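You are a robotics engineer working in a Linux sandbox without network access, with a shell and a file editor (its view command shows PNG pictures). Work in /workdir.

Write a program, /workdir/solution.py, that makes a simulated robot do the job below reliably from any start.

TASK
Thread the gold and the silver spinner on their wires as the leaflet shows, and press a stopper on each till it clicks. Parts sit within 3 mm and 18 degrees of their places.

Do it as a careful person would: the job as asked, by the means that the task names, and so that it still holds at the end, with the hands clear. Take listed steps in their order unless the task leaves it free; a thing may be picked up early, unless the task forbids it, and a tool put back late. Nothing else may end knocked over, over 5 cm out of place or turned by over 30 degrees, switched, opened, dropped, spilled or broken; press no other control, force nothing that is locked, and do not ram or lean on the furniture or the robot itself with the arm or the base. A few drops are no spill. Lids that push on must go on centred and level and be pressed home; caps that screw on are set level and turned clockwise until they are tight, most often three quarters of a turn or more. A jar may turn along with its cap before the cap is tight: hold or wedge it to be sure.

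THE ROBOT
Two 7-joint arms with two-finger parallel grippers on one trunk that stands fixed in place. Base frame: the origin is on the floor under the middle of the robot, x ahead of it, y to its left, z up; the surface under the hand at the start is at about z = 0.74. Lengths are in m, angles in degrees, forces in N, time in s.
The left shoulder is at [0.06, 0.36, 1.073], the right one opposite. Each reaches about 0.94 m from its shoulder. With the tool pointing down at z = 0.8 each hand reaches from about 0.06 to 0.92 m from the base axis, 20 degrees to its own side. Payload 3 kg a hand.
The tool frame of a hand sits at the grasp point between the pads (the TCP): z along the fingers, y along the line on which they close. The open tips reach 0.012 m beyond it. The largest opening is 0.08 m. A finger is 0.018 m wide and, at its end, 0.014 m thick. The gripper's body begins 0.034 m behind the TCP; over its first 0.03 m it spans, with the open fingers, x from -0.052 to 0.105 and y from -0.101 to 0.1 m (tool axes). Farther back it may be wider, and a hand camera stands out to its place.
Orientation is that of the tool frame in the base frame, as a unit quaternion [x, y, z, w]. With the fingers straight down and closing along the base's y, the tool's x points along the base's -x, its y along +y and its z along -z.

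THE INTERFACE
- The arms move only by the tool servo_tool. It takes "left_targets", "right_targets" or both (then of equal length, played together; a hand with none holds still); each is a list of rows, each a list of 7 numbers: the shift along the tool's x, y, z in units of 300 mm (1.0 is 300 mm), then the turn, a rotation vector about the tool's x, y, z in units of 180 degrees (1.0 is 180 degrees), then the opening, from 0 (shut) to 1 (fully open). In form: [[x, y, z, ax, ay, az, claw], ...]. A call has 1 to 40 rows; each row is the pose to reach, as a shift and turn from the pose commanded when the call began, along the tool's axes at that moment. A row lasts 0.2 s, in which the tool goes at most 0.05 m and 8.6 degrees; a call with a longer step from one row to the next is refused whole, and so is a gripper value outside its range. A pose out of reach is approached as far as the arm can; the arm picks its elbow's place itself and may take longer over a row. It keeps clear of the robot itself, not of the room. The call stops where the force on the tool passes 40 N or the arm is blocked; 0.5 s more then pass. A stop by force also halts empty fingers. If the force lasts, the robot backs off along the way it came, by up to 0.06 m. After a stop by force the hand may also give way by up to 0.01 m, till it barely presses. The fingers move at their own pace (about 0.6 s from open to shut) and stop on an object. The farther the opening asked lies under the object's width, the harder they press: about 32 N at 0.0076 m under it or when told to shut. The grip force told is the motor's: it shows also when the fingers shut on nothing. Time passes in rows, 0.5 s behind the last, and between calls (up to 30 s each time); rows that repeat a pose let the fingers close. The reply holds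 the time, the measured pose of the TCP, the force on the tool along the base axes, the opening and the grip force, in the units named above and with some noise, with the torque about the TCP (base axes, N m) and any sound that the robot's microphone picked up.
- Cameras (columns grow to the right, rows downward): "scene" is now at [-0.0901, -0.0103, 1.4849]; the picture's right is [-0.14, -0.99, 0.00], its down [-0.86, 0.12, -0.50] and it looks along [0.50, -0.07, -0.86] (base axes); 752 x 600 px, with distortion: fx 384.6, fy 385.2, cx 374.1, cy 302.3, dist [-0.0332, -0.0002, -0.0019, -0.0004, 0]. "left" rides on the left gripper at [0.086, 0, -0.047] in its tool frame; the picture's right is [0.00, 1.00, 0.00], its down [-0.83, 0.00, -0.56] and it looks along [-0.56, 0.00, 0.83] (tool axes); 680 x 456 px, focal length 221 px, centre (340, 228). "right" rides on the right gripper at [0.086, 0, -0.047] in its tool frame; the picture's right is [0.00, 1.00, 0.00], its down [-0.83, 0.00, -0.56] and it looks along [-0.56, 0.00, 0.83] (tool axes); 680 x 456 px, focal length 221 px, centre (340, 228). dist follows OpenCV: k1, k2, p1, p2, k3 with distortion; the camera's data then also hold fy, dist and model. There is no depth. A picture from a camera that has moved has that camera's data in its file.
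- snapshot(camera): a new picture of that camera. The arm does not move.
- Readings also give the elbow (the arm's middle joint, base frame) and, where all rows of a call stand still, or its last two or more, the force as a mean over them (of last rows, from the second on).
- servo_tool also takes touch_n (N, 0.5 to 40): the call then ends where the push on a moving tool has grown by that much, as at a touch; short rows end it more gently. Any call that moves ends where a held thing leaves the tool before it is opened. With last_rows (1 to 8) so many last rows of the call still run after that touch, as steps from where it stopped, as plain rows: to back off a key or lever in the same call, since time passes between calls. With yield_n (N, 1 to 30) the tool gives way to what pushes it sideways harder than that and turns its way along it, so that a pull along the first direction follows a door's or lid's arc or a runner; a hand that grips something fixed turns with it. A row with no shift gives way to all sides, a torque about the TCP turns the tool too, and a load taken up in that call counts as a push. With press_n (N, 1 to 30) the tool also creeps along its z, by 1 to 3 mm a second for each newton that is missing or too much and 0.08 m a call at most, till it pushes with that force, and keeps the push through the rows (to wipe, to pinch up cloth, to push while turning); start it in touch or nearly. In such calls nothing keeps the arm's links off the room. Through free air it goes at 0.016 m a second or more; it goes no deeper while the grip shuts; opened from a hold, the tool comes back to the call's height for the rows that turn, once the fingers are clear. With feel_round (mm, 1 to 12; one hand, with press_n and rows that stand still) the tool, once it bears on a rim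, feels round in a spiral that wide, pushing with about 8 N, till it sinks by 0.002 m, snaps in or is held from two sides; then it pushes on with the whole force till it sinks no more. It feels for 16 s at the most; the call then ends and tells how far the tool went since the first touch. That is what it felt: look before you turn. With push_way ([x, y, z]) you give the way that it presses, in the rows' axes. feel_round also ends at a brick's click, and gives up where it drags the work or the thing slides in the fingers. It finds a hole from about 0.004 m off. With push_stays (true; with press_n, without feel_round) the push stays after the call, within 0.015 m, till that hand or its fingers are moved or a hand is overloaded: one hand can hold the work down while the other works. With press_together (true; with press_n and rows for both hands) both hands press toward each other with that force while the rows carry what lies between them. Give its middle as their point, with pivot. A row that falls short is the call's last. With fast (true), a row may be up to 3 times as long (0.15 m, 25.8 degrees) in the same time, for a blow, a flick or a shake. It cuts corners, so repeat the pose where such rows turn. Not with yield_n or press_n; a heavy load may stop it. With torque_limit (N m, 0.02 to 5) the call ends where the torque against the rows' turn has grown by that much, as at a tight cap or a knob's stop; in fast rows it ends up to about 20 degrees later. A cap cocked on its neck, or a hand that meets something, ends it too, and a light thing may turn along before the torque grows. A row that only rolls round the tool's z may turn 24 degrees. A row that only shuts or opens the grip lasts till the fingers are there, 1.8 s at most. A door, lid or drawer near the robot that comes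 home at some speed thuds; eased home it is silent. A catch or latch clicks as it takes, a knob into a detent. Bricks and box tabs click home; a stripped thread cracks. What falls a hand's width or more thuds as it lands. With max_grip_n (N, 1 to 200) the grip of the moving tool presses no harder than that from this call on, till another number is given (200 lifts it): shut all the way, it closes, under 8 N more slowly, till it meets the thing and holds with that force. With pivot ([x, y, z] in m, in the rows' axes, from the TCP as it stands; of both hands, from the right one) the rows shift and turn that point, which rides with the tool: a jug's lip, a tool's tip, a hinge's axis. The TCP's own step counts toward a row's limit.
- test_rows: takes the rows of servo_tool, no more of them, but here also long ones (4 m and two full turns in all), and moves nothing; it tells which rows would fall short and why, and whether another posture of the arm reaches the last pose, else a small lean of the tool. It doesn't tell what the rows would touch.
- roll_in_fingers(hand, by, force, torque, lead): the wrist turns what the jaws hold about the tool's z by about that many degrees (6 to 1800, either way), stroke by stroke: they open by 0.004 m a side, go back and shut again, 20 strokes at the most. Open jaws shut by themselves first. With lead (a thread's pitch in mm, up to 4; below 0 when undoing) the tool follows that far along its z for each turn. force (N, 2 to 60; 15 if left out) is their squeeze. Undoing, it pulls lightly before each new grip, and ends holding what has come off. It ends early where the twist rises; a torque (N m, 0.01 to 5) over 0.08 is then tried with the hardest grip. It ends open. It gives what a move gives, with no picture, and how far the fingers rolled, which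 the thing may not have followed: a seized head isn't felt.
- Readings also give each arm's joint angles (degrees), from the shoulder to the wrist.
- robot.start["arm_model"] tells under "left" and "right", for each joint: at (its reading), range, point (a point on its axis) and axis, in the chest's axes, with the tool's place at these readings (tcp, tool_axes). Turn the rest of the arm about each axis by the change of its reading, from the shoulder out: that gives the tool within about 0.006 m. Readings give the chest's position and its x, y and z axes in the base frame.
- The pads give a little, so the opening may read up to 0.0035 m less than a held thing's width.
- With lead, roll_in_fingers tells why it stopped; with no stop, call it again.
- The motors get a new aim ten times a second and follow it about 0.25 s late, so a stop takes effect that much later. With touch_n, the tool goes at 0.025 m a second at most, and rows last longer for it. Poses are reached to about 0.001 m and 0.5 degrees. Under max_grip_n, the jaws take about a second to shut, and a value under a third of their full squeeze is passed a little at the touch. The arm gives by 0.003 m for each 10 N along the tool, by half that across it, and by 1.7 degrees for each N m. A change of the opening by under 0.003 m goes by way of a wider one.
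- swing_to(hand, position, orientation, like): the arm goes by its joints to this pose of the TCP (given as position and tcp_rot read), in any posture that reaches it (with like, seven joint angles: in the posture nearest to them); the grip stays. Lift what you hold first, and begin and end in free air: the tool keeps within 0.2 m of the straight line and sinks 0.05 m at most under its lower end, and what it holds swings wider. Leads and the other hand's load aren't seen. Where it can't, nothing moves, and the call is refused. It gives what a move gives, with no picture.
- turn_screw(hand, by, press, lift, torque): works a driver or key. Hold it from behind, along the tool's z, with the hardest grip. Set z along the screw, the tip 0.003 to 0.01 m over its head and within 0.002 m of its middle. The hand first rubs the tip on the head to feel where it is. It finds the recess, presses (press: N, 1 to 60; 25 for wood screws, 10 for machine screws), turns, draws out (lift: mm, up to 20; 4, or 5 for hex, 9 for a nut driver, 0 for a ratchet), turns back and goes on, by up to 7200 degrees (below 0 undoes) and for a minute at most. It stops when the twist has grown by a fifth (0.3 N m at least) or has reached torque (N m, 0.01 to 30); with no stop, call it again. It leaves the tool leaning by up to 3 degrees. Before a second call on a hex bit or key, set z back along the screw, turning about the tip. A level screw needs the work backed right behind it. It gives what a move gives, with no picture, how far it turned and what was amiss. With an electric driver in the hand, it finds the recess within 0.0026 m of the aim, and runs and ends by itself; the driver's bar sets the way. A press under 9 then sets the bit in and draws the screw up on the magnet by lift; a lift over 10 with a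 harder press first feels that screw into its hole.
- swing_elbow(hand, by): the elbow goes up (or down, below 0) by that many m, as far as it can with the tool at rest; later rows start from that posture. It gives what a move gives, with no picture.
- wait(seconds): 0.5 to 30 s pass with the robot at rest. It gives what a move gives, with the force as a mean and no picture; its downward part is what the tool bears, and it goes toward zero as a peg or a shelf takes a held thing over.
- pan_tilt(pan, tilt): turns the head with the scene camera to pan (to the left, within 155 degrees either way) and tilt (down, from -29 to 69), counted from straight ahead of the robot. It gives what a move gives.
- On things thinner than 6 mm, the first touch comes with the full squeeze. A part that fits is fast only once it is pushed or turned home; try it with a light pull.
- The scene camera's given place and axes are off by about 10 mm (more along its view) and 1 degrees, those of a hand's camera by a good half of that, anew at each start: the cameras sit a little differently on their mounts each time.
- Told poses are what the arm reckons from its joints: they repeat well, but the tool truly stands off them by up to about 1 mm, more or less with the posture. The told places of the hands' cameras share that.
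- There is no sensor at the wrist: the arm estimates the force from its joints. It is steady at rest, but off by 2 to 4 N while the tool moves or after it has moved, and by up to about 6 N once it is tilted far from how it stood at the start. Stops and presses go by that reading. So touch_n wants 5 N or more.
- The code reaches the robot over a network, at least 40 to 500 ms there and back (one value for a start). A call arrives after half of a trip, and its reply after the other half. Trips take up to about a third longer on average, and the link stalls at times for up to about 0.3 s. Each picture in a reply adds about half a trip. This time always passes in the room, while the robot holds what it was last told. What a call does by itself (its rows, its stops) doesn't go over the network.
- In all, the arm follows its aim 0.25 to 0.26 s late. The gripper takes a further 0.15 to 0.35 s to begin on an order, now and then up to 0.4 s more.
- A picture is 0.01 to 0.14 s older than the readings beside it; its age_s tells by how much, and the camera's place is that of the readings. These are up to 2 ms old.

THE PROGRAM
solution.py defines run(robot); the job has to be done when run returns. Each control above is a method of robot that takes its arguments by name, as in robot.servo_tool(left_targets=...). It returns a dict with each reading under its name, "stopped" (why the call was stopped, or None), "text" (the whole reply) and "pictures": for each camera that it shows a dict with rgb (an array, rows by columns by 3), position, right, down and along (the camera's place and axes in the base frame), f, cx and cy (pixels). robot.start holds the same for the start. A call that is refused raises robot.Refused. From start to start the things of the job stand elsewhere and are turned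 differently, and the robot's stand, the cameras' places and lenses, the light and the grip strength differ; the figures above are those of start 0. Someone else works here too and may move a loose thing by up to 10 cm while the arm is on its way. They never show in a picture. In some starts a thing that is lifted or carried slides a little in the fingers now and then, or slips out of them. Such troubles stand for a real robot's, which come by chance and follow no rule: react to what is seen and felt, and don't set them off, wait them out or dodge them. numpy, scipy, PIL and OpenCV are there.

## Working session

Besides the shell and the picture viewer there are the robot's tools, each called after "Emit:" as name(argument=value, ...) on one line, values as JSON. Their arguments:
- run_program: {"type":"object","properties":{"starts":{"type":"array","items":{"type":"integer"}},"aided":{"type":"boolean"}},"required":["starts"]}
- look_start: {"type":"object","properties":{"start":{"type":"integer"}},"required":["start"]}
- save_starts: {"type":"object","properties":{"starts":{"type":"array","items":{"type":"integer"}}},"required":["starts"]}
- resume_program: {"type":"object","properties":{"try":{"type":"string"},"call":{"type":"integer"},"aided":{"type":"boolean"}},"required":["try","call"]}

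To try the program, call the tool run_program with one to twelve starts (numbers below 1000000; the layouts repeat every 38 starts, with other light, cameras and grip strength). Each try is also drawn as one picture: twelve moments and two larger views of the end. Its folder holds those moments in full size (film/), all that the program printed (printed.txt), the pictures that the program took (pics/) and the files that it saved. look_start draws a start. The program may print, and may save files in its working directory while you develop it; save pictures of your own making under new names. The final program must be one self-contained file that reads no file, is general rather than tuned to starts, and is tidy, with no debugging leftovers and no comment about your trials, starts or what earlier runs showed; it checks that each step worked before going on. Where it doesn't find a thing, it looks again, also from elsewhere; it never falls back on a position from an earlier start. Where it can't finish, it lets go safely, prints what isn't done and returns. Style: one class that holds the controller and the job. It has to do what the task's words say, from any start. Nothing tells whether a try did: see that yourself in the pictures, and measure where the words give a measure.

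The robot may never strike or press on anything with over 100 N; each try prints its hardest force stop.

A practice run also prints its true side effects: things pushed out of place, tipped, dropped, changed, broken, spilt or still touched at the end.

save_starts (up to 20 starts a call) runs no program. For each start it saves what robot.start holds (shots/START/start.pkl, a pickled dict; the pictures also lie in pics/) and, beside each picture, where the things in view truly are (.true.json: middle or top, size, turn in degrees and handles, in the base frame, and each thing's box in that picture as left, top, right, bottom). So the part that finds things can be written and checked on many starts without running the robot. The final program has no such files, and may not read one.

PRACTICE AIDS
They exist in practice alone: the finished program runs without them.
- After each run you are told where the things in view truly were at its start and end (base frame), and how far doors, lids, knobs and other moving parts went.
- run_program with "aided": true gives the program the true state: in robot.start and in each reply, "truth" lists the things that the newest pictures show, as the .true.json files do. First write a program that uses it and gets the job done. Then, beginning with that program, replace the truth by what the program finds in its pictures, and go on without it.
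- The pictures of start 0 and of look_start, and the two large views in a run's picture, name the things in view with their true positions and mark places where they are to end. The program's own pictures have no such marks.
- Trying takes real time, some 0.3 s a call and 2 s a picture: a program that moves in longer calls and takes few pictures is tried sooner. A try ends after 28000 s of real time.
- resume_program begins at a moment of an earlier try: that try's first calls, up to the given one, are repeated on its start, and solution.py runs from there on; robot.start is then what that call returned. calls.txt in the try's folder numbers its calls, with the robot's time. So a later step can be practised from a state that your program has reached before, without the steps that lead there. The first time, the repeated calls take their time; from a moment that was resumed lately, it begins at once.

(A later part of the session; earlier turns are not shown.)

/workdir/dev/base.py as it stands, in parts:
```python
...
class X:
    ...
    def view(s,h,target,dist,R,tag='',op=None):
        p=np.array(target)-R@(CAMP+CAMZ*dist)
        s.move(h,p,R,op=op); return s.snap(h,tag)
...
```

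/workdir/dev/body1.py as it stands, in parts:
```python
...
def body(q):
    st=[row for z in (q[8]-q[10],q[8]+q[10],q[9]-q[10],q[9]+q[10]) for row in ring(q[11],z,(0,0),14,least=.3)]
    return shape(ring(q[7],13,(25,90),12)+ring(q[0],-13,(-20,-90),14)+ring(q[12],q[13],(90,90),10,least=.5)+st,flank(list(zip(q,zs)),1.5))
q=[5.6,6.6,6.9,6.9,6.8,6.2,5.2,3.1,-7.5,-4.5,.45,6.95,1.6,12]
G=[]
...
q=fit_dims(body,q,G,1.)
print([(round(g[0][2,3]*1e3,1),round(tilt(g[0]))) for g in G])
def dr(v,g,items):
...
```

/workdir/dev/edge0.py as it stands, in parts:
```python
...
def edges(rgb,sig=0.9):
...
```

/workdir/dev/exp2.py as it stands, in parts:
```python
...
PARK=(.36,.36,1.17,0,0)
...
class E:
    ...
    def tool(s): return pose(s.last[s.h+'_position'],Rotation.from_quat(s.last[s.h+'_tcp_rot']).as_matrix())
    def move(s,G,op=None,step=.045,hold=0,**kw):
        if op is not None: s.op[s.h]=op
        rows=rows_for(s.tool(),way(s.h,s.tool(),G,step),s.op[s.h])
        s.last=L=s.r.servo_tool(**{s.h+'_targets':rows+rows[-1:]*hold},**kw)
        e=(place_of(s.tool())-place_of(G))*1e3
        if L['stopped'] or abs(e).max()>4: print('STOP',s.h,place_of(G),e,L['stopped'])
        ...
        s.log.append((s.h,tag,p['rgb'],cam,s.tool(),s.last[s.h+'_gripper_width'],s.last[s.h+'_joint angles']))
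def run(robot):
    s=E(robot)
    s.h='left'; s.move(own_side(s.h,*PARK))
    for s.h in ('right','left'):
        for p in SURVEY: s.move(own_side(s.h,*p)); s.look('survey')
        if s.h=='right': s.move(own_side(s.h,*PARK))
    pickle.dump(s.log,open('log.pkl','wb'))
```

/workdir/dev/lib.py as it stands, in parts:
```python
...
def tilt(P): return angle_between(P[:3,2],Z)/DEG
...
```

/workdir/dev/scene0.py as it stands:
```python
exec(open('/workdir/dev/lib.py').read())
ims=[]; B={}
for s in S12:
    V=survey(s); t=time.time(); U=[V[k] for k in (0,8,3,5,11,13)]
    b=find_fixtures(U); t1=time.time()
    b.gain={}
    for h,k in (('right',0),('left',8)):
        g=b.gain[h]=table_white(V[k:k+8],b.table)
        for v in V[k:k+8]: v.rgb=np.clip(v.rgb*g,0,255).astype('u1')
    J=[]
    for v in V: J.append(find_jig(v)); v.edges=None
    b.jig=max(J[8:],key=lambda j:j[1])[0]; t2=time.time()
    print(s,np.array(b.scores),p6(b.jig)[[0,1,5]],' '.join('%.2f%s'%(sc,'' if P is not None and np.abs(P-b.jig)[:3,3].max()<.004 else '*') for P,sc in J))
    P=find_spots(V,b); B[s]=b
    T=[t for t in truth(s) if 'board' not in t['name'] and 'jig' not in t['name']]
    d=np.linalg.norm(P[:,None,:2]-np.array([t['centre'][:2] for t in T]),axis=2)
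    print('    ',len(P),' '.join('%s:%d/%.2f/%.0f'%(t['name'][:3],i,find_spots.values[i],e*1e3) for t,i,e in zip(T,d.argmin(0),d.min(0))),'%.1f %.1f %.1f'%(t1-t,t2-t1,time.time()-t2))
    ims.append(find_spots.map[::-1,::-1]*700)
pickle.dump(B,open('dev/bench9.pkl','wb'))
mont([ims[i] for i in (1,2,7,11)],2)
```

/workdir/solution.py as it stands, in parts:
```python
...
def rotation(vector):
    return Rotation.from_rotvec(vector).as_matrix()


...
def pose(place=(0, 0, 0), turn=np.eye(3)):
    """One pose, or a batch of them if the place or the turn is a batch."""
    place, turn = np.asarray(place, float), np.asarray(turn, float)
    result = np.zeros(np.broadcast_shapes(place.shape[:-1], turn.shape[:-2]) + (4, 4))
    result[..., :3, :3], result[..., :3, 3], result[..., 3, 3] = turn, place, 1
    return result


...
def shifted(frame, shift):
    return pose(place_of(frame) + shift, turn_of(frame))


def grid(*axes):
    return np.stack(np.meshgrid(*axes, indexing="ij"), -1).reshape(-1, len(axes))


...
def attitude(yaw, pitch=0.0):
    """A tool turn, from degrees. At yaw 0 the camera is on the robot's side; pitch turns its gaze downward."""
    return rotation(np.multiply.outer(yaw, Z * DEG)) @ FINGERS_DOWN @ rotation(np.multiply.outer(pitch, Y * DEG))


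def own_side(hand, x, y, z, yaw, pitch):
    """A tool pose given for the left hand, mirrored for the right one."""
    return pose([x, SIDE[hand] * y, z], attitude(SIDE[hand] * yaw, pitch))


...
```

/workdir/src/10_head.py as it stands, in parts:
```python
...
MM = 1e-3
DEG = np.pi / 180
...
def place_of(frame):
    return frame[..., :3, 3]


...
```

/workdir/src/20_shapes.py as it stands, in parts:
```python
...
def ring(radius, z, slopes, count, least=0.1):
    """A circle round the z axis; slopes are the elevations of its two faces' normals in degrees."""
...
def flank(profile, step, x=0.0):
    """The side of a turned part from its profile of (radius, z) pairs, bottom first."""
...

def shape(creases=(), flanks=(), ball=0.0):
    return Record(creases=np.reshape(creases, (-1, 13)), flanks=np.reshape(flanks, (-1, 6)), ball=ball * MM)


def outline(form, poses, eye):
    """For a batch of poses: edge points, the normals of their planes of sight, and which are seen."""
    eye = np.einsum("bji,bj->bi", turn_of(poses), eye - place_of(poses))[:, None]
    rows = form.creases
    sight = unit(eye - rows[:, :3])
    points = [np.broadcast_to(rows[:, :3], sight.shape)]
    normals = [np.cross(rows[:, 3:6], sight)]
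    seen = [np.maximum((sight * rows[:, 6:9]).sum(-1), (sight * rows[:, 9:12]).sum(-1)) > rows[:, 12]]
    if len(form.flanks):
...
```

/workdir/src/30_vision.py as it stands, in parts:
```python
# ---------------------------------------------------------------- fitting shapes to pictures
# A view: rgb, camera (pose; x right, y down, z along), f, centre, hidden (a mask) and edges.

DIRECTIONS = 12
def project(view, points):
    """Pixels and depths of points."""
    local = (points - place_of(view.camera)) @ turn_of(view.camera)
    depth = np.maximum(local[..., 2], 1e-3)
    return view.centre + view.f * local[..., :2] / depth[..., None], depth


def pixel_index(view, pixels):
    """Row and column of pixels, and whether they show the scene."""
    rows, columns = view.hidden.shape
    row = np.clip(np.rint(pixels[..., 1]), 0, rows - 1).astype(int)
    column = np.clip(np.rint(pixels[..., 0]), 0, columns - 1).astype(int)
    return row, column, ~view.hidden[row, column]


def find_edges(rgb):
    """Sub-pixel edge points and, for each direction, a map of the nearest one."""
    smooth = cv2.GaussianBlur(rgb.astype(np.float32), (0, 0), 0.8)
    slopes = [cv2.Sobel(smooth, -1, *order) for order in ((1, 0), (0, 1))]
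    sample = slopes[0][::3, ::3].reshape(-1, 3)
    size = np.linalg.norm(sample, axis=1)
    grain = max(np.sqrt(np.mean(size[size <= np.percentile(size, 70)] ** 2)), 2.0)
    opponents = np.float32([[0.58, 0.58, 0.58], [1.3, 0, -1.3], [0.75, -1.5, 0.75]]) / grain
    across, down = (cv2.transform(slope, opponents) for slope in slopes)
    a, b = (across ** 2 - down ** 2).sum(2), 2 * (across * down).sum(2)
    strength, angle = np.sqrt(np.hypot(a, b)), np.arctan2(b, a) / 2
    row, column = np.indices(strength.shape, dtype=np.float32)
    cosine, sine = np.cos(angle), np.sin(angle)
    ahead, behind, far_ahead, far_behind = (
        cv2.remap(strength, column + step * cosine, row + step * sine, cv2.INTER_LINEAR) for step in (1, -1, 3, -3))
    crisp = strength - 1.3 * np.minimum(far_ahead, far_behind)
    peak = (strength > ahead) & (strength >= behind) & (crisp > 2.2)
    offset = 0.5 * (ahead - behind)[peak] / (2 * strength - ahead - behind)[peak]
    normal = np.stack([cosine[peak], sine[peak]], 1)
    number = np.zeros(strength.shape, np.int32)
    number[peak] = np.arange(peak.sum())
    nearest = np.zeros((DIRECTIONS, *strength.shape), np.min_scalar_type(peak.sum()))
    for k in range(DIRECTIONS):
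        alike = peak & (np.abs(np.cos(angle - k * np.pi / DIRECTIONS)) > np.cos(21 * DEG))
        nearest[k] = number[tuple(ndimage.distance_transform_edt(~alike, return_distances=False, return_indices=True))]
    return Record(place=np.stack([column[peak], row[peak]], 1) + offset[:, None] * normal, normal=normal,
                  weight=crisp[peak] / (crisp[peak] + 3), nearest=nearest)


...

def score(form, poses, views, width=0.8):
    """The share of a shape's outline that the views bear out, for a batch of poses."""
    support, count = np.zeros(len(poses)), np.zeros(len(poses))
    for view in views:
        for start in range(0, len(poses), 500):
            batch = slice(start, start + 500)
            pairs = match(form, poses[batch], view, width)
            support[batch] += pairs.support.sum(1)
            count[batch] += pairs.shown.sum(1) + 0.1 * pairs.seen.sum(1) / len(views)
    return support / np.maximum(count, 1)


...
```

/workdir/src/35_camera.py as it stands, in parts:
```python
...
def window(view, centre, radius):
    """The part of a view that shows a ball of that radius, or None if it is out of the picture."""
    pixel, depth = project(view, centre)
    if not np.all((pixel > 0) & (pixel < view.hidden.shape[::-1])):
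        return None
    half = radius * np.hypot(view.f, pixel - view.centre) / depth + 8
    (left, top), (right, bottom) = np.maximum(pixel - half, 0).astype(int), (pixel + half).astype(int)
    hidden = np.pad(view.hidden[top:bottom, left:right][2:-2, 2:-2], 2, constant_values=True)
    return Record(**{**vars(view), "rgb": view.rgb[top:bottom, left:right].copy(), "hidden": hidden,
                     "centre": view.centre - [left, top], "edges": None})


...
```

View /workdir/dev/m.png

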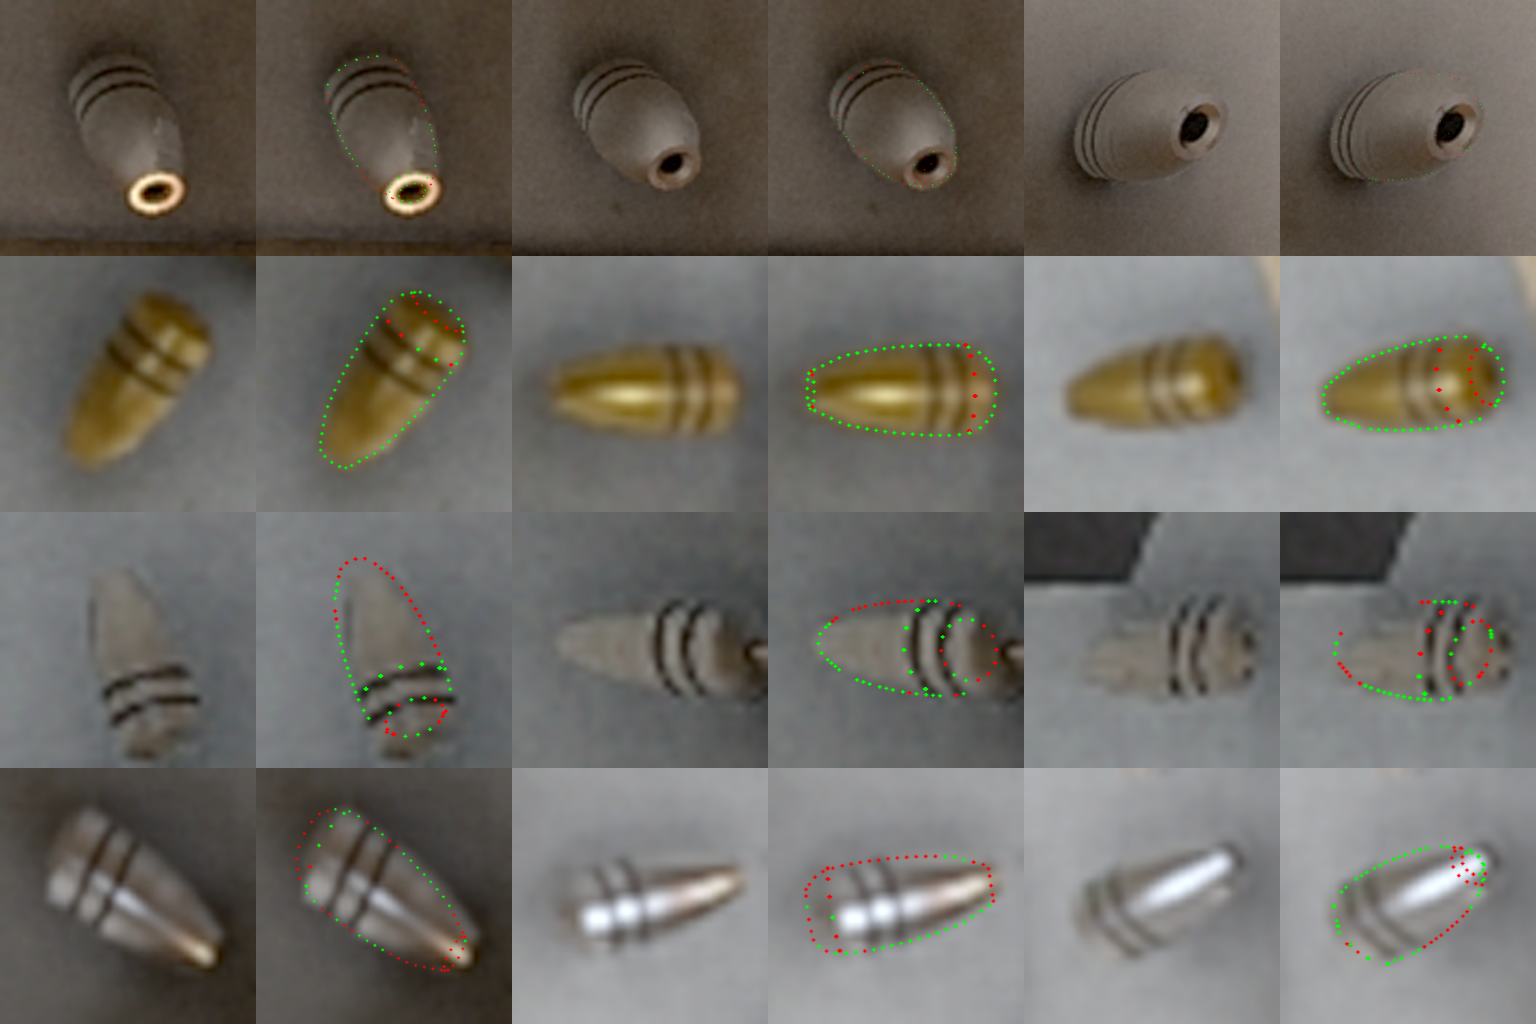

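```bash
cd /workdir && python - <<'E'
s=open('src/30_vision.py').read()
a=s.index('def find_edges'); b=s.index('def score')
s=s[:a]+'''def grain_of(response):
    size = np.linalg.norm(np.atleast_3d(response)[::2, ::2], axis=-1)
    return max(np.sqrt(np.mean(size[size <= np.percentile(size, 70)] ** 2)), 2.0)


def edge_field(smooth):
    """The strength and direction of steps in brightness and colour."""
    slopes = [cv2.Sobel(smooth, -1, *order) for order in ((1, 0), (0, 1))]
    opponents = np.float32([[0.58, 0.58, 0.58], [1.3, 0, -1.3], [0.75, -1.5, 0.75]]) / grain_of(slopes[0])
    across, down = (cv2.transform(slope, opponents) for slope in slopes)
    a, b = (across ** 2 - down ** 2).sum(2), 2 * (across * down).sum(2)
    return np.sqrt(np.hypot(a, b)), np.arctan2(b, a) / 2


def stripe_field(smooth):
    """The strength and direction of thin dark lines."""
    xx, xy, yy = (cv2.Sobel(smooth.sum(2), -1, *order) for order in ((2, 0), (1, 1), (0, 2)))
    return np.minimum(xx + yy, np.hypot(xx - yy, 2 * xy)).clip(0) / grain_of(xx), np.arctan2(2 * xy, xx - yy) / 2


def find_marks(rgb, field):
    """The crests of a field as rows of (column, row, weight) and, for each direction, a map of the nearest one."""
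    strength, angle = field(cv2.GaussianBlur(rgb.astype(np.float32), (0, 0), 0.8))
    row, column = np.indices(strength.shape, dtype=np.float32)
    cosine, sine = np.cos(angle), np.sin(angle)
    ahead, behind, far_ahead, far_behind = (
        cv2.remap(strength, column + step * cosine, row + step * sine, cv2.INTER_LINEAR) for step in (1, -1, 3, -3))
    crisp = strength - 1.3 * np.minimum(far_ahead, far_behind)
    peak = (strength > ahead) & (strength >= behind) & (crisp > 2.2)
    offset = 0.5 * (ahead - behind)[peak] / (2 * strength - ahead - behind)[peak]
    rows = np.stack([column[peak] + offset * cosine[peak], row[peak] + offset * sine[peak],
                     crisp[peak] / (crisp[peak] + 3)], 1)
    number = np.cumsum(peak).reshape(peak.shape)
    nearest = np.zeros((DIRECTIONS, *peak.shape), np.min_scalar_type(len(rows)))
    for k in range(DIRECTIONS):
        alike = peak & (np.abs(np.cos(angle - k * np.pi / DIRECTIONS)) > np.cos(21 * DEG))
        closest = ndimage.distance_transform_edt(~alike, return_distances=False, return_indices=True)
        nearest[k] = (number * alike)[tuple(closest)]
    return np.vstack([np.zeros(3), rows]), nearest


def nearest_marks(view, field, index):
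    if field not in view.marks:
        view.marks[field] = find_marks(view.rgb, field)
    rows, nearest = view.marks[field]
    return rows[nearest[tuple(index)]]


def match(form, poses, view, width):
    """Pairs a shape's outline with a view's marks; width is the reach of a pairing in pixels."""
    points, normals, seen = outline(form, poses, place_of(view.camera))
    pixels, depth = project(view, points)
    row, column, shown = pixel_index(view, pixels)
    flat = normals @ view.camera[:3, :2]
    length = np.linalg.norm(flat, axis=-1) + 1e-9
    direction = np.rint(np.arctan2(flat[..., 1], flat[..., 0]) * DIRECTIONS / np.pi).astype(int) % DIRECTIONS
    index = np.array([direction, row, column])
    marks = nearest_marks(view, edge_field, index)
    if form.stripes:
        marks[:, :form.stripes] = nearest_marks(view, stripe_field, index[..., :form.stripes])
    gap = marks[..., :2] - pixels
    miss = (gap * flat).sum(-1) / length
    aside = np.maximum((gap ** 2).sum(-1) - miss ** 2 - 0.5, 0)
    support = (seen & shown) * marks[..., 2] * np.exp(-(miss ** 2 + 0.5 * aside) / (2 * width ** 2))
    return Record(points=points, pull=normals * (view.f / (depth * length))[..., None], miss=miss,
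                  support=support, seen=seen, shown=seen & shown)


'''+s[b:]
s=s.replace("hidden (a mask) and edges.","hidden (a mask), and the marks found in it.")
open('src/30_vision.py','w').write(s)
s=open('src/20_shapes.py').read()
a=s.index('def shape('); b=s.index('def outline')
s=s[:a]+'''def shape(creases=(), flanks=(), ball=0.0, stripes=()):
    """Stripes are crease rows that show as thin dark lines."""
    return Record(creases=np.reshape([*stripes, *creases], (-1, 13)), stripes=len(stripes),
                  flanks=np.reshape(flanks, (-1, 6)), ball=ball * MM)


'''+s[b:]
open('src/20_shapes.py','w').write(s)
s=open('src/35_camera.py').read()
s=s.replace('edges=None','marks={}').replace('"edges": None','"marks": {}')
open('src/35_camera.py','w').write(s)
s=open('dev/body1.py').read()
s=s.replace("(q[8]-q[10],q[8]+q[10],q[9]-q[10],q[9]+q[10]) for row in ring(q[11],z,(0,0),14,least=.3)","(q[8],q[9]) for row in ring(q[11],z,(0,0),28,least=.15)").replace("+ring(q[12],q[13],(90,90),10,least=.5)+st,flank(list(zip(q,zs)),1.5))",",flank(list(zip(q,zs)),1.5),stripes=st)").replace('-7.5,-4.5,.45,6.95','-7.3,-3.8,.45,6.8').replace('[5.6,6.6,6.9,6.9,6.8,6.2,5.2,3.1','[5,6.4,6.7,6.7,6.5,5.9,5.0,2.9')
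s=s.replace("[(round(g[0][2,3]*1e3,1),round(tilt(g[0]))) for g in G]","np.array([(g[0][2,3]*1e3,tilt(g[0]),score(body(q),g[0][None],g[1])[0]) for g in G]).T")
open('dev/body1.py','w').write(s)
E
sed -i 's/v.edges=None/v.marks={}/' dev/scene0.py; python dev/body1.py
```

```text
q [ 5.5   6.68  6.77  6.72  6.39  5.73  4.94  1.86 -8.44 -4.46  0.45  6.58  1.6  12.  ] sd [0.05 0.05 0.04 0.03 0.03 0.03 0.04 0.02 0.06 0.06 0.4  0.03 0.4  0.4 ]
[[754.32 745.2  746.03 745.58 752.58 752.17 753.51 752.93 752.45 761.06 753.44 752.73 752.92 753.44 752.7 ]
 [  0.    93.15  90.92  89.26   0.     0.     0.     0.     0.     0.     0.     0.     0.     0.     0.  ]
 [  0.36   0.62   0.5    0.44   0.61   0.62   0.73   0.68   0.62   0.7    0.63   0.66   0.7    0.64   0.65]]
```

View /workdir/dev/m.png

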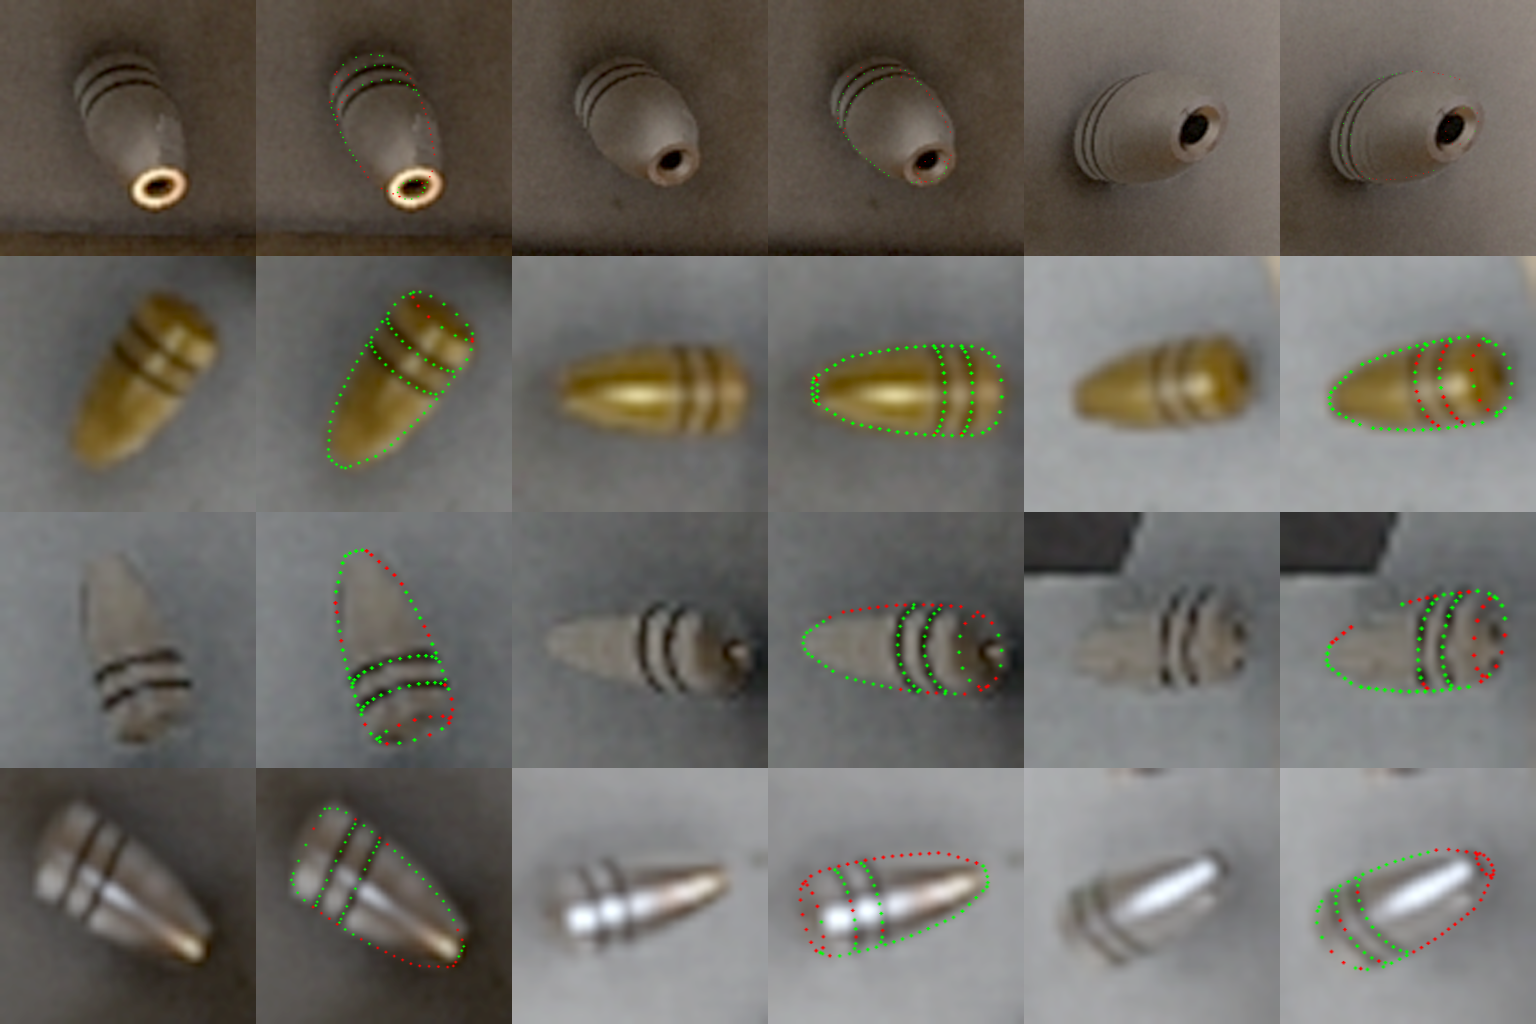

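```bash
cd /workdir && python - <<'E'
s=open('dev/exp2.py').read()
s=s[:s.index('def run')]+'''def run(robot):
    s=E(robot)
    s.h='left'; s.move(own_side(s.h,*PARK)); s.h='right'
    for pitch,roll in ((0,0),(10,0),(20,0),(35,0),(50,0),(-20,0),(0,15)):
        R=attitude(0,pitch)@rotation(X*roll*DEG); e=(grid([-9,9],[-24,24],[12])@R.T)[:,2].min()*-1e-3
        s.move(pose([.45,-.25,.8],R),op=.02); s.move(pose([.45,-.25,.743+e],R),step=.01,hold=2); f0=s.last['right_mean force'][2]; o=[]
        for k in range(12):
            s.move(shifted(s.tool(),-Z*.001),hold=2); f=s.last['right_mean force'][2]-f0; o.append('%.1f/%.1f'%(s.tool()[2,3]*1e3-740,f))
            if f>7: break
        print(pitch,roll,'box %.1f'%(e*1e3),*o[-5:]); s.move(shifted(s.tool(),Z*.04))
'''
open('dev/exp3.py','w').write(s)
E
cat src/[0-4]*.py dev/exp3.py > solution.py
```

```text
(no output)
```

Emit:
run_program(starts=[0], aided=true)

```text
start 0: the program ran to its end; ended at 89 s after 61 calls; force stops 0; side effects: none; picture: runs/010_start0/film.png
truly, at the start (base frame, m): spinner jig middle [0.456, -0.042, 0.811], turned -7.0 degrees; red bead middle [0.781, 0.016, 0.747], turned 127.0 degrees; brass spinner body middle [0.765, 0.305, 0.753], turned 5.0 degrees; yellow bead middle [0.684, 0.271, 0.755], turned -96.0 degrees; black bead middle [0.681, 0.143, 0.76], turned 88.0 degrees; gold spinner blade middle [0.462, 0.076, 0.744], turned 75.0 degrees; orange bead middle [0.613, 0.206, 0.76], turned 88.0 degrees; green bead middle [0.757, -0.04, 0.747], turned -20.0 degrees; nickel spinner body middle [0.609, 0.069, 0.753], turned -138.0 degrees; white bead middle [0.605, -0.407, 0.746], turned 70.0 degrees; blue bead middle [0.665, -0.194, 0.76], turned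 -83.0 degrees; silver spinner blade middle [0.668, -0.095, 0.744], turned 52.0 degrees; pink bead middle [0.602, -0.262, 0.76], turned -83.0 degrees; wire stopper middle [0.498, 0.045, 0.746], turned 5.0 degrees; wire stopper middle [0.754, -0.103, 0.746], turned 172.0 degrees; silver spinner board middle [0.627, -0.259, 0.769], turned -83.0 degrees
truly, at the end (base frame, m): spinner jig middle [0.456, -0.042, 0.811], turned -7.0 degrees; red bead middle [0.781, 0.016, 0.747], turned 127.0 degrees; brass spinner body middle [0.765, 0.305, 0.753], turned 5.0 degrees; yellow bead middle [0.684, 0.271, 0.755], turned -96.0 degrees; gold spinner blade middle [0.462, 0.076, 0.744], turned 75.0 degrees; orange bead middle [0.613, 0.206, 0.76], turned 88.0 degrees; green bead middle [0.757, -0.04, 0.747], turned -20.0 degrees; nickel spinner body middle [0.609, 0.069, 0.753], turned -138.0 degrees; white bead middle [0.605, -0.407, 0.746], turned 70.0 degrees; blue bead middle [0.665, -0.194, 0.76], turned -83.0 degrees; silver spinner blade middle [0.668, -0.095, 0.744], turned 52.0 degrees; pink bead middle [0.602, -0.262, 0.76], turned -83.0 degrees; wire stopper middle [0.498, 0.045, 0.746], turned 5.0 degrees; wire stopper middle [0.754, -0.103, 0.746], turned 172.0 degrees; silver spinner board middle [0.627, -0.259, 0.769], turned -83.0 degrees
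0 0 box 12.0 13.1/-0.2 12.5/0.8 12.5/2.7 12.4/5.5 12.4/8.3
10 0 box 13.4 14.6/0.5 13.7/2.0 13.6/3.9 13.6/6.8 13.6/9.9
20 0 box 14.4 15.7/-0.1 14.7/0.5 14.7/3.3 14.7/6.5 14.7/9.4
35 0 box 15.0 16.5/-0.1 15.6/-1.0 15.1/0.9 15.1/5.8 15.1/9.4
50 0 box 14.6 16.1/0.4 15.0/0.9 14.7/3.7 14.7/5.1 14.7/8.5
-20 0 box 14.4 15.2/-0.8 14.7/0.9 14.7/2.1 14.5/4.9 14.5/7.1
0 15 box 17.8 18.9/0.2 18.2/1.2 18.2/2.8 18.1/5.6 18.0/8.9
```

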